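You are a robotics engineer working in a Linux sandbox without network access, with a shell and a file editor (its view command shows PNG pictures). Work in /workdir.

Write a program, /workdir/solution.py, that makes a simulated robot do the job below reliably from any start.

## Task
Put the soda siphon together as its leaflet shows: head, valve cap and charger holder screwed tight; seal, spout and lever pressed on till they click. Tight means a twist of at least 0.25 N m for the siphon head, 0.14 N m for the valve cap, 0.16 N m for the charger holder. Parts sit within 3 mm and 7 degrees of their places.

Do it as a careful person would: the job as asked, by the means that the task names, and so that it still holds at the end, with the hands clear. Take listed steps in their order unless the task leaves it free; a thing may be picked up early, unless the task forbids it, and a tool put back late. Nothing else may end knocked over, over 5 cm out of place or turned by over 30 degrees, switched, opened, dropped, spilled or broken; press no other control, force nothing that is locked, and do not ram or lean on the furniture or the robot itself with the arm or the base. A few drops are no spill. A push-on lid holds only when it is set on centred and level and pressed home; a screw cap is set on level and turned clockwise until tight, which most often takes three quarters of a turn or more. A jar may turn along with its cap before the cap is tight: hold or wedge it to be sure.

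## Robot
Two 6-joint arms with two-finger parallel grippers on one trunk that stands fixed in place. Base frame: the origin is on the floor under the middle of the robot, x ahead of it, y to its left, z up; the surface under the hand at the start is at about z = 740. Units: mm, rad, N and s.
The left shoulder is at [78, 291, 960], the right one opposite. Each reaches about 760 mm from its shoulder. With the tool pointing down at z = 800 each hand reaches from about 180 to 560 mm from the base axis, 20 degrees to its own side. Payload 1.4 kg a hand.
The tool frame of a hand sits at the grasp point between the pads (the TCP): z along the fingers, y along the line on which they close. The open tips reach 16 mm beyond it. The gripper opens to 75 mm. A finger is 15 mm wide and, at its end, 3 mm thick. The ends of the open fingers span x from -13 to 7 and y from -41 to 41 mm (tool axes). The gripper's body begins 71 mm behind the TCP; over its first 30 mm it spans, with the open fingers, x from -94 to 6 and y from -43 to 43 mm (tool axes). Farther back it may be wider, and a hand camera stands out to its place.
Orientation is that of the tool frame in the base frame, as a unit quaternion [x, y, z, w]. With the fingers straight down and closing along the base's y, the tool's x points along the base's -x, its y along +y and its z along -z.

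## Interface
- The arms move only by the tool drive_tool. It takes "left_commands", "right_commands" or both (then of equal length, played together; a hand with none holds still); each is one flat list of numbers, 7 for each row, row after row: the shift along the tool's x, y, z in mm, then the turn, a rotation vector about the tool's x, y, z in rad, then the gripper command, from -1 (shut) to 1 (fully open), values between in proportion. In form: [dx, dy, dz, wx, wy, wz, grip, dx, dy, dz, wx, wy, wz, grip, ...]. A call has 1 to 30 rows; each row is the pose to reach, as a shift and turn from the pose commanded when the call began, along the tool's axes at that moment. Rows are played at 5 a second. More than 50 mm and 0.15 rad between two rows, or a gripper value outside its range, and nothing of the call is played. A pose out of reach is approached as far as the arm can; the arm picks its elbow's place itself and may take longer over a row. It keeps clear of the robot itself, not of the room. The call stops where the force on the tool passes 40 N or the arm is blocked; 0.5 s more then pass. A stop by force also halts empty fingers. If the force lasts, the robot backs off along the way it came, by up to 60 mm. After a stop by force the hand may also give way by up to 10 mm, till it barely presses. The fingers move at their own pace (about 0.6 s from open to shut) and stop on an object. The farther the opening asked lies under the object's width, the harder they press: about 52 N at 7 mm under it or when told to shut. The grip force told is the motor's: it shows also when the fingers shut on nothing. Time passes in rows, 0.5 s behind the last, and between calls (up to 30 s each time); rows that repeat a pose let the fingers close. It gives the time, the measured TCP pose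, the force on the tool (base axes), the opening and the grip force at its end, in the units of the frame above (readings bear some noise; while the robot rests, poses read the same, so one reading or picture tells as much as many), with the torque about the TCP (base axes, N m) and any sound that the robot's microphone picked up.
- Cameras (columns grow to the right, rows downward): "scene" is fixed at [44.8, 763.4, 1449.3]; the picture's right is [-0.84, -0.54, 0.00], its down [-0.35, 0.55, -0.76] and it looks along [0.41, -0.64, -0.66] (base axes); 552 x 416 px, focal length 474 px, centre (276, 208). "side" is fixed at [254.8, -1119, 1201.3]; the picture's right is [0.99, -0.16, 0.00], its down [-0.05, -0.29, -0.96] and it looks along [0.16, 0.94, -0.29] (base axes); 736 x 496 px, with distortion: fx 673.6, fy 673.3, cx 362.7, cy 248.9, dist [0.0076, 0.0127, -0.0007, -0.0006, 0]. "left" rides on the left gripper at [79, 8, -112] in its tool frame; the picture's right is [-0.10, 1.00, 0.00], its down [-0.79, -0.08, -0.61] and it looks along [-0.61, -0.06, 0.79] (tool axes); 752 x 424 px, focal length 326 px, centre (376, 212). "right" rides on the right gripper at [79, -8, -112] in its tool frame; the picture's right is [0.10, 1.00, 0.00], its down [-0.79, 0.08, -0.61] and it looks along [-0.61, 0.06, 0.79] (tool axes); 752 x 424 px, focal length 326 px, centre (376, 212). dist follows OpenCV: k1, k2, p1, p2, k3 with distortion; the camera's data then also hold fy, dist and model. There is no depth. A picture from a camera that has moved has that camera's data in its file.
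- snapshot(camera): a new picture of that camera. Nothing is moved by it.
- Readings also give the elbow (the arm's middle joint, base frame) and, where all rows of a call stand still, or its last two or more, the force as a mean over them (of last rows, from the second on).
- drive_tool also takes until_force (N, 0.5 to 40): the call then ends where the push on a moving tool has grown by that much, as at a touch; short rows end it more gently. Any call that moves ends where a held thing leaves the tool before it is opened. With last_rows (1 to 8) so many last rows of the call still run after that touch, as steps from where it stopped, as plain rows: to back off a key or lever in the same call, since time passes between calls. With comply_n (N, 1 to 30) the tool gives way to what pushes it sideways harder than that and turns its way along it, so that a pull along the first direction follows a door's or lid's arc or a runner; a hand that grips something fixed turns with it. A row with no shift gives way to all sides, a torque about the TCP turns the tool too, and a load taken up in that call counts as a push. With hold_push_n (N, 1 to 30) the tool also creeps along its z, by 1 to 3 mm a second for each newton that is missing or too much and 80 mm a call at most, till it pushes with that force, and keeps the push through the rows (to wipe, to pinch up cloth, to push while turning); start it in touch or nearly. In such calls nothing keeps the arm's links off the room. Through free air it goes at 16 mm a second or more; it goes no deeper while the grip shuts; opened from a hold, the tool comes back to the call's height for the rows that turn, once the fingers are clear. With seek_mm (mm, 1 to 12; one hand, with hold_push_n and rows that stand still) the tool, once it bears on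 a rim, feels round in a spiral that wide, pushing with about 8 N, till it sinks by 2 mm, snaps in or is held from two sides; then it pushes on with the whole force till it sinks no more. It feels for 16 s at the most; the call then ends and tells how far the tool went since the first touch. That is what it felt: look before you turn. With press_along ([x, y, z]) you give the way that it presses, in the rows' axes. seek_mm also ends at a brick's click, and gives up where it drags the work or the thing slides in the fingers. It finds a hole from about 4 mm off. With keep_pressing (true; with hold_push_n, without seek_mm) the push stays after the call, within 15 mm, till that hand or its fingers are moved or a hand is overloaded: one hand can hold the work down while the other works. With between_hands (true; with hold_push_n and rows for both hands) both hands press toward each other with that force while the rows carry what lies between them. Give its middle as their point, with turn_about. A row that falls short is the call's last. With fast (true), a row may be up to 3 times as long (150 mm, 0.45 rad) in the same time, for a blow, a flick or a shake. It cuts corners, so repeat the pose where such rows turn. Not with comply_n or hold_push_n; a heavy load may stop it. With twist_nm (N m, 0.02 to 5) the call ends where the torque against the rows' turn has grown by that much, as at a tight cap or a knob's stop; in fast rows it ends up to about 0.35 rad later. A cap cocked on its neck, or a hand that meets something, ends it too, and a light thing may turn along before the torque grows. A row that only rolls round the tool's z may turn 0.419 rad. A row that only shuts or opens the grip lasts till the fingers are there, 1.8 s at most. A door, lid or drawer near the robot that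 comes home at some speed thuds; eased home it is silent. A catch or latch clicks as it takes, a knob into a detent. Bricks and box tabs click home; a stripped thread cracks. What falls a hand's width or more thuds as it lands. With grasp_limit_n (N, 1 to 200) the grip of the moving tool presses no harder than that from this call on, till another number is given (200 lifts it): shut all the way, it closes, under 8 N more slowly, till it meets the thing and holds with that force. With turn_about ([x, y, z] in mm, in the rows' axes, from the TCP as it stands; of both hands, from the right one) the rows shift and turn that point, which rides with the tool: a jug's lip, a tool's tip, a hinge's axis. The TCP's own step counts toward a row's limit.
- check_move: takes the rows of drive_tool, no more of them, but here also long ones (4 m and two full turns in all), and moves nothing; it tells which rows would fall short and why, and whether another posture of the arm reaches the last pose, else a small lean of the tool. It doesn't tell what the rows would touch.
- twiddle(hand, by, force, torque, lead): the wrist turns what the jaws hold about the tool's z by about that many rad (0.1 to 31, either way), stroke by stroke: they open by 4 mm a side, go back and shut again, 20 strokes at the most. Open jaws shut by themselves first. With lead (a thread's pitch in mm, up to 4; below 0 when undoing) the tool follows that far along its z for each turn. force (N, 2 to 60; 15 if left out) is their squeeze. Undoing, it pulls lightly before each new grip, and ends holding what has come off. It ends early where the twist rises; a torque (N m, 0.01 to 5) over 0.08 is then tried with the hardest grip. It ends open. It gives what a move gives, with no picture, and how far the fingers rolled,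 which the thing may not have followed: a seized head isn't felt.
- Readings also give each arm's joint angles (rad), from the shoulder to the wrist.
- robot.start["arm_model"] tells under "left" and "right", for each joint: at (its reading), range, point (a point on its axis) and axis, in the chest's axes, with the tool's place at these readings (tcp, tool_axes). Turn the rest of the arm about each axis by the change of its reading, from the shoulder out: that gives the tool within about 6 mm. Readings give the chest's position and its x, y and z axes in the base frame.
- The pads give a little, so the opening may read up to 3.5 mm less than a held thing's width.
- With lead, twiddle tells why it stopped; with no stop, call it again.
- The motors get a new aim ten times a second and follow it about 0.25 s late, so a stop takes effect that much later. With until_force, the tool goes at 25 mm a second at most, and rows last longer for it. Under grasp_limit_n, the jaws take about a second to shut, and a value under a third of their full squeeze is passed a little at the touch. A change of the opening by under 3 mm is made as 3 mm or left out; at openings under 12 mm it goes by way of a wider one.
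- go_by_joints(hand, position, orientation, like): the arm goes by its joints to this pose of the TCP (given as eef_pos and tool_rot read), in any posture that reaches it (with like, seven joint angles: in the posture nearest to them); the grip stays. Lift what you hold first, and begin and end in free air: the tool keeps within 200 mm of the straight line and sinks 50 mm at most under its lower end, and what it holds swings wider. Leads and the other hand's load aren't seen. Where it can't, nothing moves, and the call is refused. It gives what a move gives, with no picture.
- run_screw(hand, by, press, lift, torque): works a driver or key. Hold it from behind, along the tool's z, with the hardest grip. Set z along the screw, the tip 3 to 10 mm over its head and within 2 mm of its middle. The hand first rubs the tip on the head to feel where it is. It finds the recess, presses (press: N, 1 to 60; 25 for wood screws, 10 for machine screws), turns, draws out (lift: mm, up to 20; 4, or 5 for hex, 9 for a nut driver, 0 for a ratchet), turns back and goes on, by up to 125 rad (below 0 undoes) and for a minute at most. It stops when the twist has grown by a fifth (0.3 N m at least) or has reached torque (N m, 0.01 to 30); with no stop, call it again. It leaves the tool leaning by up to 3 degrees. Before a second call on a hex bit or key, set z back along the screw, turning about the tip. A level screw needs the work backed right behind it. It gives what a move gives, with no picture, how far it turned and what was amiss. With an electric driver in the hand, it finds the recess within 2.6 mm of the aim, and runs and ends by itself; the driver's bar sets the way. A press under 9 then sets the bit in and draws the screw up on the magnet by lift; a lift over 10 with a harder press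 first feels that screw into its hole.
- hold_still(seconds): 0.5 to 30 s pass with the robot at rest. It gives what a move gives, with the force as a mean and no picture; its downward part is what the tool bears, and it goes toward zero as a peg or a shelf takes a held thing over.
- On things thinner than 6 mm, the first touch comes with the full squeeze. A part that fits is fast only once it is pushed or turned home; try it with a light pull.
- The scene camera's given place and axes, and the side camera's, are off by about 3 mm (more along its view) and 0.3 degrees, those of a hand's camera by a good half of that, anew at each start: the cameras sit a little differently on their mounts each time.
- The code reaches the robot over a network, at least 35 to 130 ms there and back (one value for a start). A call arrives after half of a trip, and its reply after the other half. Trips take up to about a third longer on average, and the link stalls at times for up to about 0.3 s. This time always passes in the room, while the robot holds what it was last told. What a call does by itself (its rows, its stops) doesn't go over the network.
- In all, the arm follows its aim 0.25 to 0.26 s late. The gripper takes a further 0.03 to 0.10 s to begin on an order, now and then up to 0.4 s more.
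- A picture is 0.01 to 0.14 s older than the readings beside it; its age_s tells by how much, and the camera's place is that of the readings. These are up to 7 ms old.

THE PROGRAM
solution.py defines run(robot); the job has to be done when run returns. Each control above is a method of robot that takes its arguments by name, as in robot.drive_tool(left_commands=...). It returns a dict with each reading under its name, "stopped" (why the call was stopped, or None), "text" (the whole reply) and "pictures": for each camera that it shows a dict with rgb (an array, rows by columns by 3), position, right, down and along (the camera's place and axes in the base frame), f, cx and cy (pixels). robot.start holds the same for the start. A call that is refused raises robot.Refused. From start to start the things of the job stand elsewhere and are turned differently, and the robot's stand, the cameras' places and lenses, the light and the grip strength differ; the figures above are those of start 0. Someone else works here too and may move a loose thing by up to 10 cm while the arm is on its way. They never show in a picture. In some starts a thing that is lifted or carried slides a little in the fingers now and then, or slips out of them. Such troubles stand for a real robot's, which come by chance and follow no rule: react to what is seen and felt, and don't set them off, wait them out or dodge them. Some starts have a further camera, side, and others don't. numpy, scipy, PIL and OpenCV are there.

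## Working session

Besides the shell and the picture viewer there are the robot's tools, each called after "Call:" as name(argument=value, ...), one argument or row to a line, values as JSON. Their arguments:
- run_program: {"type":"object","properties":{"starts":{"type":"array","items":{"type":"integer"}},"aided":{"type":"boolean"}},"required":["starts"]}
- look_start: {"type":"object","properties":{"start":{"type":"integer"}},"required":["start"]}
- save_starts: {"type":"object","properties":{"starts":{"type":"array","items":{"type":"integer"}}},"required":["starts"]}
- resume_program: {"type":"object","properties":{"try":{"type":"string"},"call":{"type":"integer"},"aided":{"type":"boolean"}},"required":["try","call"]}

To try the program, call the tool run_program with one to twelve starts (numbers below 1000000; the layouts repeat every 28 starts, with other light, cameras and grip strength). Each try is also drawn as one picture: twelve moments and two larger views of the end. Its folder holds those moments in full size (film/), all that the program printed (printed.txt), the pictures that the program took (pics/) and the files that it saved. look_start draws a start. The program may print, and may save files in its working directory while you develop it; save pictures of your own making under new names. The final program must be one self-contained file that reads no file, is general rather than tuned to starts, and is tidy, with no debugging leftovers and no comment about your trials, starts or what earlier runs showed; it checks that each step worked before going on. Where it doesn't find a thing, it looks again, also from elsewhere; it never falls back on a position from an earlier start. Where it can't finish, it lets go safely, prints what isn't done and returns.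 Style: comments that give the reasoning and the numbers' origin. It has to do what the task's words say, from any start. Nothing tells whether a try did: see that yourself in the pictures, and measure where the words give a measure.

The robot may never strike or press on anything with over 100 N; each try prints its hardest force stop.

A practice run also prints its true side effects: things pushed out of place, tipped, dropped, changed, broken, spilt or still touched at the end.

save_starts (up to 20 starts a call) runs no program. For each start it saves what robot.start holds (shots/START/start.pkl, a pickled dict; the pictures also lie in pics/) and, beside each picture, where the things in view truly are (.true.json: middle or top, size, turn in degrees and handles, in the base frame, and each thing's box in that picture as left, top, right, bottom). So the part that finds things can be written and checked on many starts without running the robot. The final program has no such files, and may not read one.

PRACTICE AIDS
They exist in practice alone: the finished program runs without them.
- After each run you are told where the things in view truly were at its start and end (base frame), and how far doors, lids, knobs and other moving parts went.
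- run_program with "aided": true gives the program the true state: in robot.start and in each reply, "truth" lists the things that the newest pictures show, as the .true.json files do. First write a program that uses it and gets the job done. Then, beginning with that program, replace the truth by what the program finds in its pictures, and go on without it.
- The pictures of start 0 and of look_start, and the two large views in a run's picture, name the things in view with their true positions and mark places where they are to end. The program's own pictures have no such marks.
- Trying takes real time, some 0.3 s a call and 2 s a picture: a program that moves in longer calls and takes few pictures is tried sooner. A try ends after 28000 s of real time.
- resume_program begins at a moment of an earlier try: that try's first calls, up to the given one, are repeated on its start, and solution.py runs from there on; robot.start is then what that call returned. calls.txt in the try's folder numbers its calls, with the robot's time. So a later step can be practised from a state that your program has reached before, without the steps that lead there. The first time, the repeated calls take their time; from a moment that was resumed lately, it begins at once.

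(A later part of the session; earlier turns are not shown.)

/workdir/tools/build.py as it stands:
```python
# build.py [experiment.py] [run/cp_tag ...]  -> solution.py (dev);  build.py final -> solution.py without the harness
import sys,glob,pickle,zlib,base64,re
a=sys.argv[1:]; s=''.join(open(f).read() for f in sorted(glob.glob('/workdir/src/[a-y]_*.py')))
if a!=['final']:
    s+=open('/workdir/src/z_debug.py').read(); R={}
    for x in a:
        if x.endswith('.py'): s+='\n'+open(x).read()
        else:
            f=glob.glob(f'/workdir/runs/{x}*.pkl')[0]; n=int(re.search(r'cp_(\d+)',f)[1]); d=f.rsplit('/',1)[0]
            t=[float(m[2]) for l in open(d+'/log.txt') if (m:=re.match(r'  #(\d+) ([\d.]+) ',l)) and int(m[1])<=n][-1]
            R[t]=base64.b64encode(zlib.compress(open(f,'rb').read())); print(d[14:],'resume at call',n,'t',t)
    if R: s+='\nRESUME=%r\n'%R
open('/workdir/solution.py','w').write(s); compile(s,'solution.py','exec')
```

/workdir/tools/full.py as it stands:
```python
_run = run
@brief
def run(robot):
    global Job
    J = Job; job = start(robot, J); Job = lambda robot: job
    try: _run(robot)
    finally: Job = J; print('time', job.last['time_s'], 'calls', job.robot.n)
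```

Call:
run_program(
  starts=[2996,2997,3000,3004,3005,3008,3009,3012,3016,3018],
  aided=true,
)

```text
start 2996: the program ran to its end; ended at 2723 s after 1461 calls; force stops 0; side effects: none; picture: runs/052_start2996/film.png
truly, at the start (base frame, mm): siphon bottle middle [414.0, 175.0, 832.0], turned -50.0 degrees; neck collar middle [268.0, 306.0, 744.0], turned 5.0 degrees; level sleeve middle [406.0, 418.0, 754.0], turned 26.0 degrees; riser tube middle [625.0, 243.0, 750.0], turned 33.0 degrees; neck gasket middle [377.0, 481.0, 743.0], turned -98.0 degrees; valve piston middle [412.0, -286.0, 758.0], turned -124.0 degrees; valve spring middle [593.0, 129.0, 746.0], turned 56.0 degrees; gas charger middle [307.0, 192.0, 772.0], turned -24.0 degrees; siphon head middle [495.0, -74.0, 771.0], turned 64.0 degrees; valve cap middle [370.0, -206.0, 747.0], turned -4.0 degrees; inlet seal middle [483.0, -239.0, 745.0], turned -167.0 degrees; charger holder middle [367.0, 54.0, 756.0], turned 75.0 degrees; siphon spout middle [320.0, -51.0, 747.0], turned -79.0 degrees; siphon lever middle [299.0, -182.0, 749.0], turned 74.0 degrees; draining block middle [526.0, 340.0, 759.0], turned -90.0 degrees
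truly, at the end (base frame, mm): siphon bottle middle [390.0, 152.0, 832.0], turned -66.0 degrees; neck collar middle [389.0, 152.0, 902.0], turned -134.0 degrees; level sleeve middle [390.0, 152.0, 898.0], turned -51.0 degrees; riser tube middle [390.0, 152.0, 846.0], turned -5.0 degrees; neck gasket middle [389.0, 151.0, 934.0], turned 48.0 degrees; valve piston middle [389.0, 152.0, 969.0], turned -134.0 degrees; valve spring middle [389.0, 152.0, 965.0], turned -115.0 degrees; gas charger middle [393.0, 204.0, 983.0], turned -18.0 degrees; siphon head middle [381.0, 162.0, 942.0], turned 87.0 degrees; valve cap middle [390.0, 152.0, 970.0], turned 79.0 degrees; inlet seal middle [393.0, 204.0, 956.0], turned -107.0 degrees; charger holder middle [393.0, 204.0, 987.0], turned 95.0 degrees; siphon spout middle [387.0, 93.0, 969.0], turned 87.0 degrees; siphon lever middle [392.0, 153.0, 973.0], turned 88.0 degrees; draining block middle [526.0, 340.0, 759.0], turned -90.0 degrees; walnut fudge bar middle [426.0, 710.0, 748.0], turned 4.0 degrees
Setback: INJECTED spring.
Setback: INJECTED lever.
The siphon is put together.
time 2722.5 calls 1461

start 2997: the program ran to its end; ended at 3267 s after 1747 calls; force stops 2, the hardest at 41 N; side effects: none; picture: runs/052_start2997/film.png
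truly, at the start (base frame, mm): siphon bottle middle [635.0, -179.0, 832.0], turned 83.0 degrees; neck collar middle [742.0, 85.0, 744.0], turned 178.0 degrees; level sleeve middle [508.0, -121.0, 769.0], turned -152.0 degrees; riser tube middle [402.0, 187.0, 750.0], turned -109.0 degrees; neck gasket middle [402.0, 97.0, 743.0], turned 80.0 degrees; valve piston middle [420.0, -201.0, 758.0], turned 92.0 degrees; valve spring middle [607.0, -40.0, 746.0], turned 52.0 degrees; gas charger middle [504.0, -26.0, 772.0], turned 30.0 degrees; siphon head middle [507.0, -296.0, 771.0], turned -12.0 degrees; valve cap middle [488.0, -182.0, 747.0], turned 117.0 degrees; inlet seal middle [373.0, -148.0, 745.0], turned -134.0 degrees; charger holder middle [587.0, -401.0, 756.0], turned 97.0 degrees; siphon spout middle [338.0, -243.0, 747.0], turned -103.0 degrees; siphon lever middle [354.0, -383.0, 749.0], turned 81.0 degrees; walnut fudge bar middle [476.0, 460.0, 748.0], turned 4.0 degrees; brown mailer right inner wall middle [434.0, 589.0, 741.0], turned to 0.0 degrees (shut 90.0, open 0.0)
truly, at the end (base frame, mm): siphon bottle middle [335.0, -41.0, 832.0], turned 160.0 degrees; neck collar middle [335.0, -41.0, 902.0], turned 86.0 degrees; level sleeve middle [335.0, -41.0, 898.0], turned -154.0 degrees; riser tube middle [335.0, -41.0, 846.0], turned -157.0 degrees; neck gasket middle [334.0, -41.0, 934.0], turned -134.0 degrees; valve piston middle [335.0, -41.0, 969.0], turned 78.0 degrees; valve spring middle [335.0, -40.0, 965.0], turned -40.0 degrees; gas charger middle [361.0, 4.0, 983.0], turned 162.0 degrees; siphon head middle [332.0, -28.0, 942.0], turned 60.0 degrees; valve cap middle [335.0, -41.0, 971.0], turned 39.0 degrees; inlet seal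 middle [361.0, 3.0, 956.0], turned -143.0 degrees; charger holder middle [361.0, 4.0, 988.0], turned 80.0 degrees; siphon spout middle [305.0, -92.0, 970.0], turned 61.0 degrees; siphon lever middle [337.0, -42.0, 973.0], turned 60.0 degrees; walnut fudge bar middle [476.0, 460.0, 748.0], turned 4.0 degrees; brown mailer right inner wall middle [434.0, 589.0, 741.0], turned to 0.0 degrees (shut 90.0, open 0.0)
truly, parts that move: brown mailer right inner wall turns from 90 (shut) to 0 (open) degrees: 0 at the start, 0 to 0 on the way, 0 at the end
Setback: there is no way to take the collar.
Setback: the spring can't be fitted as it was held.
Setback: INJECTED seal.
Setback: the seal can't be fitted as it was held.
Setback: the seal doesn't click.
Setback: the seal doesn't click.
Setback: the seal doesn't click.
Setback: the seal doesn't click.
Setback: the seal doesn't click.
SKIP seal
Setback: something is in the way at the holder.
The siphon is put together.
time 3267.4 calls 1747

start 3000: the program ran to its end; ended at 3962 s after 2316 calls; force stops 0; side effects: none; picture: runs/052_start3000/film.png
truly, at the start (base frame, mm): siphon bottle middle [531.0, 369.0, 832.0], turned -89.0 degrees; neck collar middle [695.0, 14.0, 744.0], turned 150.0 degrees; level sleeve middle [699.0, 339.0, 769.0], turned -46.0 degrees; riser tube middle [461.0, 208.0, 750.0], turned -71.0 degrees; neck gasket middle [414.0, 222.0, 743.0], turned -98.0 degrees; valve piston middle [578.0, 93.0, 758.0], turned 129.0 degrees; valve spring middle [412.0, 110.0, 746.0], turned -10.0 degrees; gas charger middle [692.0, -52.0, 772.0], turned 104.0 degrees; siphon head middle [552.0, -18.0, 771.0], turned -126.0 degrees; valve cap middle [516.0, 122.0, 747.0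], turned 25.0 degrees; inlet seal middle [463.0, -36.0, 745.0], turned 105.0 degrees; charger holder middle [678.0, -285.0, 756.0], turned -108.0 degrees; siphon spout middle [510.0, -177.0, 747.0], turned -100.0 degrees; siphon lever middle [379.0, -176.0, 749.0], turned 105.0 degrees; draining block middle [626.0, 240.0, 759.0], turned -90.0 degrees
truly, at the end (base frame, mm): siphon bottle middle [392.0, -72.0, 832.0], turned -14.0 degrees; neck collar middle [392.0, -73.0, 902.0], turned -87.0 degrees; level sleeve middle [392.0, -72.0, 898.0], turned -36.0 degrees; riser tube middle [392.0, -72.0, 846.0], turned -134.0 degrees; neck gasket middle [393.0, -73.0, 934.0], turned -74.0 degrees; valve piston middle [393.0, -72.0, 969.0], turned 168.0 degrees; valve spring middle [392.0, -72.0, 965.0], turned 96.0 degrees; gas charger middle [424.0, -31.0, 983.0], turned 160.0 degrees; siphon head middle [391.0, -59.0, 942.0], turned 52.0 degrees; valve cap middle [392.0, -72.0, 971.0], turned 100.0 degrees; inlet seal middle [424.0, -31.0, 956.0], turned 77.0 degrees; charger holder middle [424.0, -31.0, 988.0], turned -178.0 degrees; siphon spout middle [356.0, -119.0, 970.0], turned 52.0 degrees; siphon lever middle [394.0, -73.0, 973.0], turned 53.0 degrees; walnut fudge bar middle [526.0, 610.0, 748.0], turned 4.0 degrees
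Setback: something is in the way at the riser.
Setback: the head doesn't go in.
Setback: the head doesn't go in.
Setback: INJECTED cap.
Setback: INJECTED charger.
Setback: something is in the way at the holder.
Setback: something is in the way at the lever.
The siphon is put together.
time 3962.0 calls 2316

start 3004: the program ran to its end; ended at 2851 s after 1568 calls; force stops 0; side effects: none; picture: runs/052_start3004/film.png
truly, at the start (base frame, mm): siphon bottle middle [659.0, 134.0, 832.0], turned 110.0 degrees; neck collar middle [560.0, 85.0, 744.0], turned 50.0 degrees; level sleeve middle [577.0, -157.0, 769.0], turned 28.0 degrees; riser tube middle [665.0, -119.0, 750.0], turned -125.0 degrees; neck gasket middle [463.0, -137.0, 743.0], turned 51.0 degrees; valve piston middle [230.0, -365.0, 758.0], turned -103.0 degrees; valve spring middle [322.0, -273.0, 746.0], turned 75.0 degrees; gas charger middle [511.0, 34.0, 772.0], turned -83.0 degrees; siphon head middle [596.0, -257.0, 771.0], turned -145.0 degrees; valve cap middle [410.0, -356.0, 747.0], turned 65.0 degrees; inlet seal middle [511.0, -83.0, 745.0], turned 119.0 degrees; charger holder middle [347.0, -65.0, 756.0], turned 141.0 degrees; siphon spout middle [412.0, -8.0, 747.0], turned -139.0 degrees; siphon lever middle [213.0, -184.0, 749.0], turned 52.0 degrees
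truly, at the end (base frame, mm): siphon bottle middle [390.0, -200.0, 832.0], turned 58.0 degrees; neck collar middle [390.0, -201.0, 902.0], turned 73.0 degrees; level sleeve middle [390.0, -200.0, 898.0], turned 72.0 degrees; riser tube middle [389.0, -200.0, 846.0], turned -33.0 degrees; neck gasket middle [390.0, -199.0, 934.0], turned -109.0 degrees; valve piston middle [390.0, -201.0, 969.0], turned 155.0 degrees; valve spring middle [390.0, -201.0, 965.0], turned 104.0 degrees; gas charger middle [402.0, -251.0, 983.0], turned 97.0 degrees; siphon head middle [401.0, -208.0, 942.0], turned -77.0 degrees; valve cap middle [390.0, -200.0, 971.0], turned 87.0 degrees; inlet seal middle [402.0, -251.0, 956.0], turned -39.0 degrees; charger holder middle [402.0, -251.0, 988.0], turned -78.0 degrees; siphon spout middle [378.0, -142.0, 970.0], turned -81.0 degrees; siphon lever middle [388.0, -201.0, 973.0], turned -77.0 degrees
Setback: INJECTED piston.
Setback: something is in the way at the cap.
The siphon is put together.
time 2850.5 calls 1568

start 3005: the program ran to its end; ended at 1466 s after 529 calls; force stops 0; side effects: none; picture: runs/052_start3005/film.png
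truly, at the start (base frame, mm): siphon bottle middle [574.0, 187.0, 832.0], turned -92.0 degrees; neck collar middle [324.0, 199.0, 744.0], turned -14.0 degrees; level sleeve middle [485.0, 239.0, 769.0], turned -75.0 degrees; riser tube middle [403.0, 385.0, 750.0], turned -144.0 degrees; neck gasket middle [463.0, 540.0, 743.0], turned -24.0 degrees; valve piston middle [394.0, 35.0, 758.0], turned -179.0 degrees; valve spring middle [333.0, 134.0, 746.0], turned -91.0 degrees; gas charger middle [685.0, 494.0, 772.0], turned 136.0 degrees; siphon head middle [505.0, 2.0, 771.0], turned -93.0 degrees; valve cap middle [551.0, -245.0, 747.0], turned 34.0 degrees; inlet seal middle [489.0, 185.0, 745.0], turned 87.0 degrees; charger holder middle [610.0, -141.0, 756.0], turned 126.0 degrees; siphon spout middle [340.0, 31.0, 747.0], turned -90.0 degrees; siphon lever middle [379.0, -79.0, 749.0], turned 103.0 degrees
truly, at the end (base frame, mm): siphon bottle middle [406.0, 145.0, 832.0], turned -61.0 degrees; neck collar middle [406.0, 144.0, 902.0], turned -4.0 degrees; level sleeve middle [407.0, 145.0, 898.0], turned -103.0 degrees; riser tube middle [407.0, 145.0, 846.0], turned 67.0 degrees; neck gasket middle [407.0, 145.0, 937.0], turned -120.0 degrees; valve piston middle [394.0, 35.0, 758.0], turned -179.0 degrees; valve spring middle [333.0, 134.0, 746.0], turned -91.0 degrees; gas charger middle [685.0, 494.0, 772.0], turned 136.0 degrees; siphon head middle [573.0, -119.0, 772.0], turned 20.0 degrees; valve cap middle [551.0, -245.0, 747.0], turned 34.0 degrees; inlet seal middle [489.0, 185.0, 745.0], turned 87.0 degrees; charger holder middle [618.0, -153.0, 756.0], turned 123.0 degrees; siphon spout middle [340.0, 31.0, 747.0], turned -90.0 degrees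; siphon lever middle [379.0, -79.0, 749.0], turned 103.0 degrees; draining block middle [576.0, 390.0, 759.0], turned -90.0 degrees
Setback: the left arm was stopped.
Setback: the head has yet to be found.
Setback: the head has yet to be found.
Setback: the head has yet to be found.
Setback: the head has yet to be found.
Setback: the head has yet to be found.
Setback: the head has yet to be found.
Not done: head, piston, spring, cap, spout, seal, charger, holder, lever
time 1466.1 calls 529

start 3008: the program ran to its end; ended at 3379 s after 1802 calls; force stops 0; side effects: none; picture: runs/052_start3008/film.png
truly, at the start (base frame, mm): siphon bottle middle [609.0, 30.0, 832.0], turned 73.0 degrees; neck collar middle [386.0, 481.0, 744.0], turned -84.0 degrees; level sleeve middle [550.0, 260.0, 769.0], turned 123.0 degrees; riser tube middle [434.0, 83.0, 750.0], turned 68.0 degrees; neck gasket middle [449.0, 403.0, 743.0], turned -169.0 degrees; valve piston middle [656.0, -165.0, 758.0], turned -45.0 degrees; valve spring middle [457.0, 166.0, 746.0], turned 152.0 degrees; gas charger middle [511.0, 468.0, 772.0], turned 84.0 degrees; siphon head middle [325.0, 153.0, 771.0], turned 114.0 degrees; valve cap middle [453.0, 276.0, 747.0], turned -143.0 degrees; inlet seal middle [391.0, -210.0, 745.0], turned 87.0 degrees; charger holder middle [585.0, -155.0, 756.0], turned -3.0 degrees; siphon spout middle [460.0, -31.0, 747.0], turned -82.0 degrees; siphon lever middle [380.0, -104.0, 749.0], turned 108.0 degrees; draining block middle [576.0, 390.0, 759.0], turned -90.0 degrees
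truly, at the end (base frame, mm): siphon bottle middle [299.0, 18.0, 832.0], turned 49.0 degrees; neck collar middle [298.0, 17.0, 902.0], turned 137.0 degrees; level sleeve middle [298.0, 18.0, 898.0], turned 44.0 degrees; riser tube middle [299.0, 18.0, 846.0], turned 82.0 degrees; neck gasket middle [299.0, 18.0, 934.0], turned -173.0 degrees; valve piston middle [298.0, 17.0, 969.0], turned -74.0 degrees; valve spring middle [298.0, 17.0, 965.0], turned 52.0 degrees; gas charger middle [329.0, 59.0, 983.0], turned 90.0 degrees; siphon head middle [297.0, 31.0, 942.0], turned 53.0 degrees; valve cap middle [299.0, 18.0, 971.0], turned 122.0 degrees; inlet seal middle [330.0, 59.0, 956.0], turned 86.0 degrees; charger holder middle [330.0, 59.0, 988.0], turned 158.0 degrees; siphon spout middle [264.0, -31.0, 970.0], turned 57.0 degrees; siphon lever middle [300.0, 17.0, 973.0], turned 54.0 degrees; draining block middle [576.0, 390.0, 759.0], turned -90.0 degrees
truly, parts that move: brown mailer right lid wing turns from 90 (shut) to 0 (open) degrees: 0 at the start, 0 to 0 on the way, 0 at the end; brown mailer right inner wall turns from 90 (shut) to 0 (open) degrees: 0 at the start, 0 to 0 on the way, 0 at the end
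Setback: INJECTED sleeve.
Setback: the head isn't where it was.
Setback: something is in the way at the cap.
Setback: the right arm was stopped.
Setback: the bottle isn't where it was.
The siphon is put together.
time 3378.5 calls 1802

start 3009: the program ran to its end; ended at 4601 s after 2657 calls; force stops 0; side effects: sf piston on the floor; sf lever is still touched; picture: runs/052_start3009/film.png
truly, at the start (base frame, mm): siphon bottle middle [512.0, -115.0, 832.0], turned -107.0 degrees; neck collar middle [464.0, 234.0, 744.0], turned 60.0 degrees; level sleeve middle [307.0, 373.0, 769.0], turned -75.0 degrees; riser tube middle [581.0, 161.0, 750.0], turned 3.0 degrees; neck gasket middle [382.0, 479.0, 743.0], turned -8.0 degrees; valve piston middle [363.0, -3.0, 758.0], turned 90.0 degrees; valve spring middle [386.0, -136.0, 746.0], turned -150.0 degrees; gas charger middle [380.0, 350.0, 772.0], turned -60.0 degrees; siphon head middle [265.0, 173.0, 771.0], turned -176.0 degrees; valve cap middle [355.0, -59.0, 747.0], turned 54.0 degrees; inlet seal middle [372.0, -220.0, 745.0], turned -72.0 degrees; charger holder middle [469.0, 143.0, 756.0], turned 107.0 degrees; siphon spout middle [226.0, 62.0, 747.0], turned -106.0 degrees; siphon lever middle [246.0, -66.0, 749.0], turned 100.0 degrees; draining block middle [476.0, 390.0, 759.0], turned -90.0 degrees; leaflet middle [743.0, 145.0, 873.0], turned -95.0 degrees
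truly, at the end (base frame, mm): 
Setback: the spout is nowhere to be seen.
Setback: INJECTED cap.
Setback: the cap has turned in the fingers.
Setback: the cap doesn't go in.
Setback: the cap doesn't go in.
Setback: the cap doesn't go in.
Setback: the cap has turned in the fingers.
Setback: the cap doesn't go in.
SKIP cap
Setback: the spout is nowhere to be seen.
Setback: INJECTED spout.
time 4597.0 calls 2657
EXC SystemError('time cap') ['slide:1430', 'follow:1412', 'play:1395', 'call:2727']

start 3012: the program ran to its end; ended at 2653 s after 1478 calls; force stops 0; side effects: none; picture: runs/052_start3012/film.png
truly, at the start (base frame, mm): siphon bottle middle [601.0, 138.0, 832.0], turned -106.0 degrees; neck collar middle [447.0, 420.0, 744.0], turned 75.0 degrees; level sleeve middle [309.0, 470.0, 769.0], turned -70.0 degrees; riser tube middle [380.0, 287.0, 750.0], turned -95.0 degrees; neck gasket middle [360.0, 475.0, 743.0], turned 135.0 degrees; valve piston middle [263.0, -144.0, 758.0], turned -153.0 degrees; valve spring middle [504.0, 144.0, 746.0], turned 119.0 degrees; gas charger middle [268.0, 141.0, 772.0], turned 167.0 degrees; siphon head middle [412.0, 186.0, 771.0], turned 28.0 degrees; valve cap middle [559.0, -34.0, 747.0], turned -138.0 degrees; inlet seal middle [503.0, -218.0, 745.0], turned -108.0 degrees; charger holder middle [395.0, -146.0, 756.0], turned -168.0 degrees; siphon spout middle [330.0, 38.0, 747.0], turned -103.0 degrees; siphon lever middle [425.0, -35.0, 749.0], turned 52.0 degrees; draining block middle [526.0, 340.0, 759.0], turned -90.0 degrees
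truly, at the end (base frame, mm): siphon bottle middle [289.0, -55.0, 832.0], turned -157.0 degrees; neck collar middle [289.0, -54.0, 902.0], turned -17.0 degrees; level sleeve middle [289.0, -55.0, 898.0], turned 162.0 degrees; riser tube middle [289.0, -54.0, 846.0], turned 144.0 degrees; neck gasket middle [289.0, -55.0, 934.0], turned -179.0 degrees; gas charger middle [308.0, -103.0, 983.0], turned 85.0 degrees; siphon head middle [301.0, -61.0, 942.0], turned -69.0 degrees; valve cap middle [289.0, -55.0, 971.0], turned -158.0 degrees; inlet seal middle [308.0, -104.0, 956.0], turned -73.0 degrees; charger holder middle [308.0, -104.0, 988.0], turned 5.0 degrees; siphon spout middle [268.0, 0.0, 970.0], turned -70.0 degrees; siphon lever middle [287.0, -56.0, 973.0], turned -70.0 degrees; draining block middle [526.0, 340.0, 759.0], turned -90.0 degrees; walnut fudge bar middle [426.0, 710.0, 748.0], turned 4.0 degrees
Setback: INJECTED spring.
Setback: INJECTED holder.
The siphon is put together.
time 2653.0 calls 1478

start 3016: the program ran to its end; ended at 2683 s after 1485 calls; force stops 0; side effects: none; picture: runs/052_start3016/film.png
truly, at the start (base frame, mm): siphon bottle middle [515.0, -28.0, 832.0], turned -100.0 degrees; neck collar middle [382.0, -4.0, 744.0], turned 153.0 degrees; level sleeve middle [655.0, -39.0, 769.0], turned 163.0 degrees; riser tube middle [435.0, 302.0, 750.0], turned -13.0 degrees; neck gasket middle [370.0, 181.0, 743.0], turned -81.0 degrees; valve piston middle [335.0, -89.0, 758.0], turned 10.0 degrees; valve spring middle [572.0, -140.0, 746.0], turned 41.0 degrees; gas charger middle [362.0, 101.0, 772.0], turned -139.0 degrees; siphon head middle [460.0, -233.0, 771.0], turned 140.0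 degrees; valve cap middle [320.0, -150.0, 747.0], turned 154.0 degrees; inlet seal middle [643.0, -328.0, 745.0], turned 22.0 degrees; charger holder middle [379.0, -389.0, 756.0], turned 65.0 degrees; siphon spout middle [386.0, -106.0, 747.0], turned -93.0 degrees; siphon lever middle [332.0, -232.0, 749.0], turned 93.0 degrees; draining block middle [576.0, 190.0, 759.0], turned -90.0 degrees; walnut fudge bar middle [476.0, 560.0, 748.0], turned 4.0 degrees
truly, at the end (base frame, mm): siphon bottle middle [345.0, 265.0, 832.0], turned -25.0 degrees; neck collar middle [345.0, 264.0, 902.0], turned 169.0 degrees; level sleeve middle [344.0, 265.0, 898.0], turned -136.0 degrees; riser tube middle [344.0, 265.0, 846.0], turned 10.0 degrees; neck gasket middle [344.0, 265.0, 934.0], turned 42.0 degrees; valve piston middle [344.0, 265.0, 969.0], turned -88.0 degrees; valve spring middle [344.0, 265.0, 965.0], turned 6.0 degrees; gas charger middle [357.0, 316.0, 983.0], turned 69.0 degrees; siphon head middle [338.0, 276.0, 942.0], turned 77.0 degrees; valve cap middle [345.0, 265.0, 970.0], turned 150.0 degrees; inlet seal middle [357.0, 315.0, 956.0], turned -124.0 degrees; charger holder middle [357.0, 315.0, 987.0], turned -123.0 degrees; siphon spout middle [331.0, 207.0, 969.0], turned 77.0 degrees; siphon lever middle [346.0, 264.0, 973.0], turned 76.0 degrees; walnut fudge bar middle [476.0, 560.0, 748.0], turned 4.0 degrees; brown mailer right inner wall middle [434.0, 689.0, 741.0], turned to 0.0 degrees (shut 90.0, open 0.0)
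truly, parts that move: brown mailer right inner wall turns from 90 (shut) to 0 (open) degrees: 0 at the start, 0 to 0 on the way, 0 at the end
Setback: INJECTED gasket.
Setback: INJECTED piston.
Setback: the seal isn't where it was.
The siphon is put together.
time 2683.3 calls 1485

start 3018: the program ran to its end; ended at 3880 s after 2039 calls; force stops 0; side effects: none; picture: runs/052_start3018/film.png
truly, at the start (base frame, mm): siphon bottle middle [375.0, 145.0, 832.0], turned 134.0 degrees; neck collar middle [352.0, 355.0, 744.0], turned 71.0 degrees; level sleeve middle [590.0, 214.0, 769.0], turned -157.0 degrees; riser tube middle [579.0, 275.0, 750.0], turned 111.0 degrees; neck gasket middle [685.0, 275.0, 743.0], turned -135.0 degrees; valve piston middle [352.0, -166.0, 758.0], turned -43.0 degrees; valve spring middle [362.0, -71.0, 746.0], turned 44.0 degrees; gas charger middle [386.0, 257.0, 772.0], turned -52.0 degrees; siphon head middle [633.0, 105.0, 771.0], turned -99.0 degrees; valve cap middle [618.0, -96.0, 747.0], turned 115.0 degrees; inlet seal middle [529.0, 136.0, 745.0], turned 145.0 degrees; charger holder middle [421.0, -193.0, 756.0], turned 138.0 degrees; siphon spout middle [379.0, 24.0, 747.0], turned -66.0 degrees; siphon lever middle [464.0, -35.0, 749.0], turned 104.0 degrees
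truly, at the end (base frame, mm): siphon bottle middle [312.0, 139.0, 832.0], turned -127.0 degrees; neck collar middle [312.0, 138.0, 902.0], turned 98.0 degrees; level sleeve middle [313.0, 139.0, 898.0], turned -53.0 degrees; riser tube middle [313.0, 138.0, 846.0], turned -3.0 degrees; neck gasket middle [312.0, 139.0, 934.0], turned 49.0 degrees; valve piston middle [312.0, 138.0, 969.0], turned 83.0 degrees; valve spring middle [312.0, 138.0, 965.0], turned 114.0 degrees; gas charger middle [331.0, 188.0, 983.0], turned -62.0 degrees; siphon head middle [307.0, 151.0, 942.0], turned 69.0 degrees; valve cap middle [312.0, 139.0, 971.0], turned -54.0 degrees; inlet seal middle [331.0, 188.0, 957.0], turned 147.0 degrees; charger holder middle [331.0, 188.0, 988.0], turned 89.0 degrees; siphon spout middle [292.0, 83.0, 970.0], turned 71.0 degrees; siphon lever middle [314.0, 138.0, 973.0], turned 69.0 degrees; draining block middle [576.0, 390.0, 759.0], turned -90.0 degrees
truly, parts that move: brown mailer right inner wall turns from 90 (shut) to 0 (open) degrees: 0 at the start, 0 to 0 on the way, 0 at the end
Setback: INJECTED collar.
Setback: INJECTED head.
Setback: the seal doesn't go in.
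Setback: the seal can't be fitted as it was held.
Setback: the seal doesn't sit as it should.
Setback: the seal doesn't sit as it should.
Setback: the seal isn't on its seat.
Setback: the seal doesn't sit as it should.
Setback: the bottle isn't where it was.
SKIP seal
Setback: the bottle has yet to be found.
Setback: the lever has turned in the fingers.
Setback: the right arm was stopped.
Setback: the lever isn't on its seat.
The siphon is put together.
time 3880.3 calls 2039
```

```bash
cd /workdir
python tools/build.py tools/full.py; for r in runs/052_*; do echo "$r: $(grep -a -c PECK $r/log.txt) pecks; $(grep -a 'INJECTED [a-z]* \[' $r/log.txt | tr '\n' ' ')"; done
```

```text
runs/052_start2996: 19 pecks; INJECTED spring [ -0.32   0.88   0.34 782.68] INJECTED lever [  0.81  -0.34  -0.48 801.81] 
runs/052_start2997: 19 pecks; INJECTED seal [ -0.89  -0.31   0.34 787.62] 
runs/052_start3000: 68 pecks; INJECTED cap [ -0.33   0.94  -0.01 789.86] INJECTED charger [ -0.35  -0.94  -0.01 784.48] 
runs/052_start3004: 30 pecks; INJECTED piston [  0.17  -0.99  -0.   781.72] 
runs/052_start3005: 4 pecks; 
runs/052_start3008: 29 pecks; INJECTED sleeve [ -0.89   0.32   0.33 789.78] 
runs/052_start3009: 99 pecks; INJECTED cap [  0.17  -0.93   0.34 789.47] INJECTED spout [  0.48  -0.31   0.82 778.3 ] 
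runs/052_start3012: 24 pecks; INJECTED spring [ -0.6   -0.72   0.34 779.69] INJECTED holder [ -0.12   0.72  -0.68 836.44] 
runs/052_start3016: 17 pecks; INJECTED gasket [ -0.6   -0.71   0.36 791.19] INJECTED piston [ -0.31   0.88   0.35 778.13] 
runs/052_start3018: 42 pecks; INJECTED collar [  0.81   0.47   0.34 804.53] INJECTED head [  0.52  -0.85  -0.02 820.29] 
```

```bash
cd /workdir && cat tools/st.sh tools/lg.sh; grep -a -n '^>> mount\|^!! mount\|^>> insert\|^>> press\|^<< \|INJECTED\|^>> set_down\|^>> pick' runs/052_start2997/log.txt | sed -n '/mount seal/,/mount charger/p' | cut -c1-220
```

```text
#!/bin/bash
# st.sh RUN 'from pattern' 'to pattern' [lines] : steps, pecks and looks
grep -E '^(>>|<<|!!|PECK)|look|heard|stopped' runs/$1*/log.txt | sed -E 's/ +/ /g; s/\[ /[/g; s/ sd \[.*//; s/ (blo|lea|hol|sea|cap|lev|pis|col|hea|ris|gas)\b//g; s/aim \[[^]]*\] //' | awk -v a="$2" -v b="$3" '$0~a{p=1} $0~b{p=0} p' | cut -c1-${5:-140} | head -${4:-40}
#!/bin/bash
# lg.sh RUN from to : compact log
awk -v a=$2 -v b=$3 '{if (match($0,/^  #[0-9]+/)) n=substr($0,4,RLENGTH-3)+0; if (n>=a && n<=b) print}' /workdir/runs/$1*/log.txt | sed -E 's/ +/ /g; s/\[ /[/g; s/ drive//; s/ sd \[.*//; s/(seen)( (block|leaflet))*/\1/' | cut -c1-${4:-170}
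1170:>> mount seal
1172:>> pick seal
1194:INJECTED seal [ -0.89  -0.31   0.34 787.62]
1196:!! mount INJECTED seal
1225:>> mount seal
1227:>> pick seal
1246:>> set_down seal
1256:!! mount the seal can't be fitted as it was held
1262:>> mount seal
1264:>> pick seal
1285:>> insert seal
1319:<< sits True False
1320:<< release seal [-0.3  0.4  0.2  0.1  0.1] yaw -114.5 {'seal': ([355.0, 5.0, 956.0], [951.0, 961.0], 180, -141.0), 'head': ([330.0, -30.0, 942.0], [911.0, 973.0], 0, 65.0)}
1322:>> press seal
1358:<< push None False
1364:<< sits True False
1366:!! mount the seal doesn't click
1384:>> mount seal
1386:>> press seal
1412:<< push None False
1418:<< sits True False
1420:!! mount the seal doesn't click
1428:>> mount seal
1430:>> press seal
1460:<< push None False
1466:<< sits True False
1468:!! mount the seal doesn't click
1477:>> mount seal
1479:>> press seal
1506:<< push None False
1512:<< sits True False
1514:!! mount the seal doesn't click
1531:>> mount seal
1533:>> press seal
1561:<< push None False
1567:<< sits True False
1569:!! mount the seal doesn't click
1579:>> mount charger
```

```bash
cd /workdir && sed -n '1285,1366p' runs/052_start2997/log.txt | sed -E 's/ +/ /g; s/\[ /[/g; s/ drive//; s/ sd \[.*//' | cut -c1-200; grep -a -n "heard" runs/052_start2997/log.txt | sed -E 's/^([0-9]+):  (#[0-9]+).*(heard[^]]*).*/\1 \2 \3/' | cut -c1-100
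```

```text
>> insert seal
 #1086 look r seen HEAD blo SEAL cap | seal rel [2.32 1.26 24.71 -5.47 -0.96]
 #1087 look l seen HEAD col hol cap | seal rel [2.32 1.27 24.7 -5.54 -0.94]
 #1088 1953.5 r n11 [2.45 -1. 4.57 -0.01 0.1 0.01 -1. ] -> [357.7, 3.1, 990.6] F [0.5, 1.2, 1.7] M [-0.02, -0.05, -0.01] w 15.8 6.0 
 #1089 1954.7 r n3 [1.97 0.98 3.17 -0. 0. 0. -1. ] -> [356.0, 2.8, 986.4] F [2.6, 4.2, 2.7] M [-0.03, 0.0, -0.01] w 15.8 5.9 
 #1090 look r seen HEAD blo SEAL cap | seal rel [0.56 -1.42 12.11 -0.53 -0.33]
 #1091 look l seen HEAD col hol SEAL cap | seal rel [-1.62 -2.37 14.56 3.23 1.1 ]
 #1092 1959.3 r n10 [-0.95 1.84 1.3 -0.01 -0.06 -0. -1. ] -> [356.6, 5.4, 985.4] F [3.2, 3.6, 2.0] M [0.02, 0.09, -0.01] w 15.8 5.1 
 #1093 1960.2 r n2 [0.22 -0.55 1.46 0. 0. 0. -1. ] -> [356.8, 5.7, 983.1] F [4.5, 3.4, 1.7] M [-0.02, 0.02, 0.0] w 15.8 6.5 
 #1094 1961.2 r n2 [0.14 -0.61 0.44 0. 0. 0. -1. ] -> [356.4, 4.3, 982.6] F [3.0, 4.3, 1.7] M [0.0, 0.06, 0.0] w 15.8 5.8 
 #1095 1962.2 r n2 [-0.4 0.26 0.65 0. 0. 0. -1. ] -> [356.3, 4.6, 982.5] F [2.4, 2.1, 0.2] M [0.01, 0.02, -0.03] w 15.8 6.3 
 #1096 1963.1 r n2 [-0.42 0.04 0.64 0. 0. 0. -1. ] -> [357.8, 5.8, 984.0] F [-3.4, -3.6, -2.3] M [-0.02, 0.02, -0.01] w 15.8 6.4 
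PECK seal False aim [0. 0.] from [-0.41 0.56 13.51 0.71 -0.4 ] to [0.84 1. 12.12 0.4 -0.68]
 #1097 1964.5 r n4 [-1.12 0.27 -3.83 0. 0. 0. -1. ] -> [359.5, 7.1, 988.2] F [-4.5, -3.6, -2.3] M [0.05, -0.02, 0.04] w 15.8 5.8 
 #1098 1965.9 r n4 [3.65 -1.4 1.23 0.02 0. -0. -1. ] -> [355.8, 4.2, 983.7] F [1.3, 0.8, 0.6] M [0.07, 0.0, -0.03] w 15.8 6.5 
 #1099 look r seen HEAD blo SEAL cap | seal rel [-0.23 -1.27 12.07 1.15 0.81]
 #1100 look l seen HEAD col hol SEAL cap | seal rel [-0.18 -1.15 11.93 2.8 0.51]
 #1101 1970.2 r n8 [-0.03 1.36 -1.57 0. -0.05 -0. -1. ] -> [353.4, 4.5, 984.7] F [0.5, 0.5, -0.5] M [-0.03, 0.03, 0.03] w 15.8 6.4 
 #1102 1971.2 r n2 [-1.09 0.3 0.91 0. 0. 0. -1. ] -> [355.1, 5.5, 986.8] F [0.4, 0.5, 0.0] M [0.04, 0.07, 0.04] w 15.8 5.9 
 #1103 1972.2 r n2 [0.48 -0.07 1.42 0. 0. 0. -1. ] -> [354.9, 5.1, 985.7] F [1.6, 1.5, 1.6] M [-0.01, 0.04, 0.01] w 15.8 6.2 
 #1104 1973.2 r n2 [0.48 -0.07 1.42 0. 0. 0. -1. ] -> [354.7, 4.7, 983.0] F [2.9, 3.1, 1.8] M [0.02, 0.09, 0.03] w 15.8 6.4 
 #1105 1974.1 r n2 [-0.4 0.33 0.68 0. 0. 0. -1. ] -> [356.0, 5.9, 984.5] F [-3.7, -4.0, -2.6] M [0.03, 0.05, 0.03] w 15.8 5.6 
 #1106 1975.2 r n2 [0.16 -0.02 0.47 0. 0. 0. -1. ] -> [355.1, 5.8, 982.2] F [-0.9, -3.6, -1.1] M [0.04, 0.02, -0.02] w 16.7 11.8 
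 #1107 1976.2 r n2 [0.33 -0.36 1.46 0. 0. 0. -1. ] -> [355.3, 4.9, 980.5] F [2.8, 4.1, 1.5] M [-0.03, 0.05, -0.02] w 17.6 8.7 
 #1108 1977.1 r n2 [0.33 0.29 1.49 0. 0. 0. -1. ] -> [355.5, 5.2, 979.0] F [4.3, 4.4, 2.9] M [0.0, 0.04, -0.03] w 17.7 6.2 
PECK seal True aim [-0.13 0.11] from [-2.14 -0.8 12.94 0.49 0.43] to [-0.03 -0.13 7.26 0.04 0.24]
 #1109 look r seen HEAD SEAL cap | seal rel [-0.47 0.18 7.02 3.81 -0.57]
 #1110 look l seen HEAD col hol SEAL cap | seal rel [-0.63 0.08 7.06 3.5 -0.61]
>> release seal
 #1111 1980.9 r n3 [0. 0. 0. 0. 0. 0. -0.33] -> [355.9, 7.4, 979.6] F [0.9, 0.7, 1.2] M [0.06, -0.02, 0.0] w 24.8 0.1 
 #1112 1982.3 r n4 [-0.19 -0.58 -35.09 -0. -0. 0. -0.33] -> [346.3, 1.2, 1010.5] F [-0.4, -0.1, -1.6] M [0.04, 0.0, 0.03] w 24.8 0.1 
>> sits seal
 #1113 look r seen HEAD blo SEAL cap 
 #1114 look l seen HEAD col hol SEAL cap 
<< sits True False
<< release seal [-0.3 0.4 0.2 0.1 0.1] yaw -114.5 {'seal': ([355.0, 5.0, 956.0], [951.0, 961.0], 180, -141.0), 'head': ([330.0, -30.0, 942.0], [911.0, 973.0], 0, 65.0)}
CHECKPOINT 1114_press_seal 1114
>> press seal
 #1115 1988.5 r n12 [11.15 -275.86 -53.78 0.18 0.03 0.43 -0.33] -> [389.1, -275.1, 1048.4] F [-2.6, -0.9, -3.0] M [-0.04, -0.06, 0.04] w 24.8 0.0 
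 #1116 1991.3 r n11 [52.35 -163.39 -28.1 0.1 0.04 0.33 -0.33] -> [298.1, -422.3, 1056.7] F [2.9, -1.5, 1.6] M [-0.04, 0.0, -0.03] w 24.8 0.0 
 #1117 1992.5 r n3 [2.38 -0.61 26.85 -0. 0.01 0. -0.33] -> [298.9, -425.1, 1030.3] F [2.1, -0.8, 2.0] M [-0.01, 0.04, -0.06] w 24.8 0.2 
 #1118 1997.7 l n3 [0. 0. 0. 0. 0. 0. -0.73] -> [365.9, 85.6, 939.2] F [0.5, 0.4, 0.3] M [0.01, 0.01, -0.04] w 10.3 0.1 
 #1119 2000.0 l n7 [-4.53 -106.26 -91.05 0. 0. 0. -0.73] -> [366.3, 85.3, 1079.5] F [-0.4, 0.9, -2.2] M [0.0, -0.07, -0.04] w 10.3 0.0 
 #1120 2003.2 l n13 [13.77 23.26 57.94 -0.24 0.19 0.79 -0.73] -> [357.1, 55.4, 1025.2] F [-3.6, 1.9, -1.9] M [-0.07, 0.0, 0.0] w 10.3 0.0 
 #1121 2006.3 l n13 [-4.82 -5.2 41.88 -0.11 0.25 0.76 -0.73] -> [358.6, 27.0, 992.4] F [-3.6, 2.3, -2.6] M [-0.05, -0.01, 0.05] w 10.3 0.1 
>> watch left 25
 #1122 2008.7 r n3 [0. 0. 0. 0. 0. 0. 1.] -> [299.7, -424.5, 1030.1] F [-0.7, -0.4, -0.5] M [0.04, 0.02, 0.02] w 75.0 0.1 
 #1123 2013.5 r n14 [208.06 119.86 -40.93 -0.2 0.05 -0.24 1. ] -> [187.1, -210.3, 1021.4] F [1.7, -0.2, 1.8] M [0.02, -0.02, 0.03] w 75.0 0.0 
 #1124 2016.9 r n14 [-36.02 211.26 -16.07 -0.5 -0.57 -0.2 1. ] -> [270.3, -22.0, 1070.2] F [0.8, -0.7, 0.5] M [-0.04, 0.04, 0.0] w 75.0 0.0 
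 #1125 2019.1 r n8 [72.49 18.56 32.02 -0.07 0.1 -0.47 1. ] -> [245.5, 23.5, 1011.8] F [-0.5, -4.1, -2.3] M [0.02, 0.03, -0.02] w 75.0 0.0 
 #1126 look l seen HEAD col hol SEAL cap 
 #1127 look r seen HEAD blo SEAL cap 
 #1128 2022.1 l n2 [-4.13 -0.89 10.62 0. 0. -0. -0.73] -> [356.8, 20.0, 985.4] F [-0.4, 1.1, 1.2] M [0.04, 0.02, -0.01] w 10.3 0.0 
 #1129 look l seen HEAD col hol SEAL 
 #1130 2024.5 l n3 [-0.39 1.23 6.33 0. -0. -0.01 -0.73] -> [358.4, 18.4, 977.8] F [-3.2, 4.2, -2.3] M [-0.03, 0.0, -0.07] w 10.3 0.1 
 #1131 2026.0 l n5 [-0.91 -0.34 -1.18 0. 0. 0. -0.73] -> [358.5, 18.4, 980.8] F [0.5, 0.4, 1.1] M [0.05, 0.05, -0.02] w 10.3 0.0 
 #1132 2027.6 l n5 [-0.15 -0.31 1.15 0. 0. 0. -0.73] -> [358.5, 18.3, 980.3] F [0.7, 0.4, 1.3] M [0.05, -0.02, -0.02] w 10.3 0.0 
 #1133 2029.2 l n5 [-0.2 -0.33 0.74 0. 0. 0. -0.73] -> [357.6, 17.2, 979.1] F [0.7, -0.6, 1.7] M [0.04, 0.02, 0.0] w 10.3 0.2 
 #1134 2030.7 l n5 [0.28 0.49 -0.46 0. 0. 0. -0.73] -> [358.0, 18.5, 978.5] F [1.5, -1.7, 2.2] M [0.09, 0.05, -0.04] w 10.3 0.1 
 #1135 2032.3 l n5 [0.9 0.13 2.86 0. 0. 0. -0.73] -> [358.2, 17.1, 976.5] F [1.0, 0.6, 4.5] M [0.01, -0.01, -0.07] w 10.3 0.0 
>> push left
 #1136 2033.7 l n4 [2.17 -2.42 4.99 0.02 0.01 -0. -0.73] -> [357.5, 17.0, 975.7] F [2.8, -0.3, 11.3] M [0.0, -0.06, -0.07] w 10.3 0.1 
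 #1137 2034.8 l n3 [1.17 -1.25 2.48 0.01 0.01 -0. -0.73] -> [357.6, 16.9, 974.8] F [1.0, 1.9, 14.0] M [-0.04, -0.06, -0.05] w 10.3 0.2 
 #1138 2035.8 l n2 [1.15 -1.23 2.47 0.01 0.01 -0. -0.73] -> [357.7, 17.0, 974.2] F [0.9, 0.7, 19.4] M [0.01, -0.2, -0.04] w 10.3 0.1 
 #1139 2036.8 l n2 [1.13 -1.14 2.47 0.01 0. -0. -0.73] -> [357.4, 16.8, 973.9] F [1.7, 2.4, 22.2] M [-0.06, -0.18, -0.1] w 10.3 0.1 
 #1140 2038.0 l n3 [1.13 -1.18 2.46 0.01 0. -0. -0.73] -> [356.5, 17.7, 972.5] F [-0.1, 2.3, 23.6] M [-0.02, -0.22, -0.02] w 10.3 0.0 
 #1141 2038.9 l n2 [1.09 -1.09 2.45 0.01 0. -0. -0.73] -> [356.7, 17.7, 970.2] F [-0.4, 2.5, 25.4] M [-0.04, -0.28, 0.0] w 10.3 0.0 
 #1142 2040.0 l n2 [0.98 -0.98 2.46 0.01 0. -0. -0.73] -> [356.3, 17.6, 968.0] F [-1.8, 4.3, 25.0] M [-0.11, -0.34, 0.0] w 10.3 0.1 
 #1143 2041.2 l n2 [0.92 -0.91 2.46 0.01 0. -0. -0.73] -> [356.1, 17.7, 967.6] F [-0.6, 2.7, 28.8] M [-0.09, -0.29, -0.03] w 10.3 0.1 
 #1144 2042.1 l n2 [0.97 -0.95 2.45 0.01 0. -0. -0.73] -> [356.4, 17.2, 967.0] F [-1.9, 5.6, 29.9] M [-0.16, -0.37, -0.04] w 10.3 0.0 
 #1145 2043.3 l n3 [0.98 -0.94 2.45 0.01 0. -0. -0.73] -> [356.1, 17.0, 966.6] F [2.2, 2.6, 36.7] M [-0.1, -0.33, -0.07] w 10.3 0.1 
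 #1146 2044.3 l n2 [0.93 -0.91 2.45 0.01 0. -0. -0.73] -> [356.0, 17.3, 966.0] F [-3.7, 7.0, 37.0] M [-0.17, -0.5, -0.07] w 10.3 0.1 
 #1147 2047.7 l n14 [-10.44 9.1 -30.39 -0.09 -0.05 0.02 -0.73] -> [358.1, 16.6, 976.6] F [-3.2, 4.1, -0.2] M [-0.01, -0.01, 0.03] w 10.3 0.0 
<< push None False
 #1148 2048.8 l n3 [0. 0. 0. 0. 0. 0. -0.73] -> [358.1, 16.6, 976.6] F [-3.4, 3.4, 0.4] M [-0.09, -0.03, -0.02] w 10.3 0.0 
 #1149 2050.0 l n3 [1.22 -0.57 -24.8 0. -0. -0. -0.73] -> [354.9, 26.9, 996.9] F [-1.0, -0.7, -2.3] M [-0.03, -0.03, 0.02] w 10.3 0.1 
>> sits seal
 #1150 look l seen HEAD col hol SEAL cap 
 #1151 look r seen HEAD blo SEAL cap 
<< sits True False
!! press the seal doesn't click
!! mount the seal doesn't click
1161 #993 heard: snap'
2081 #1736 heard: snap', 'stops so far: 2, the hardest at 41 N'
```

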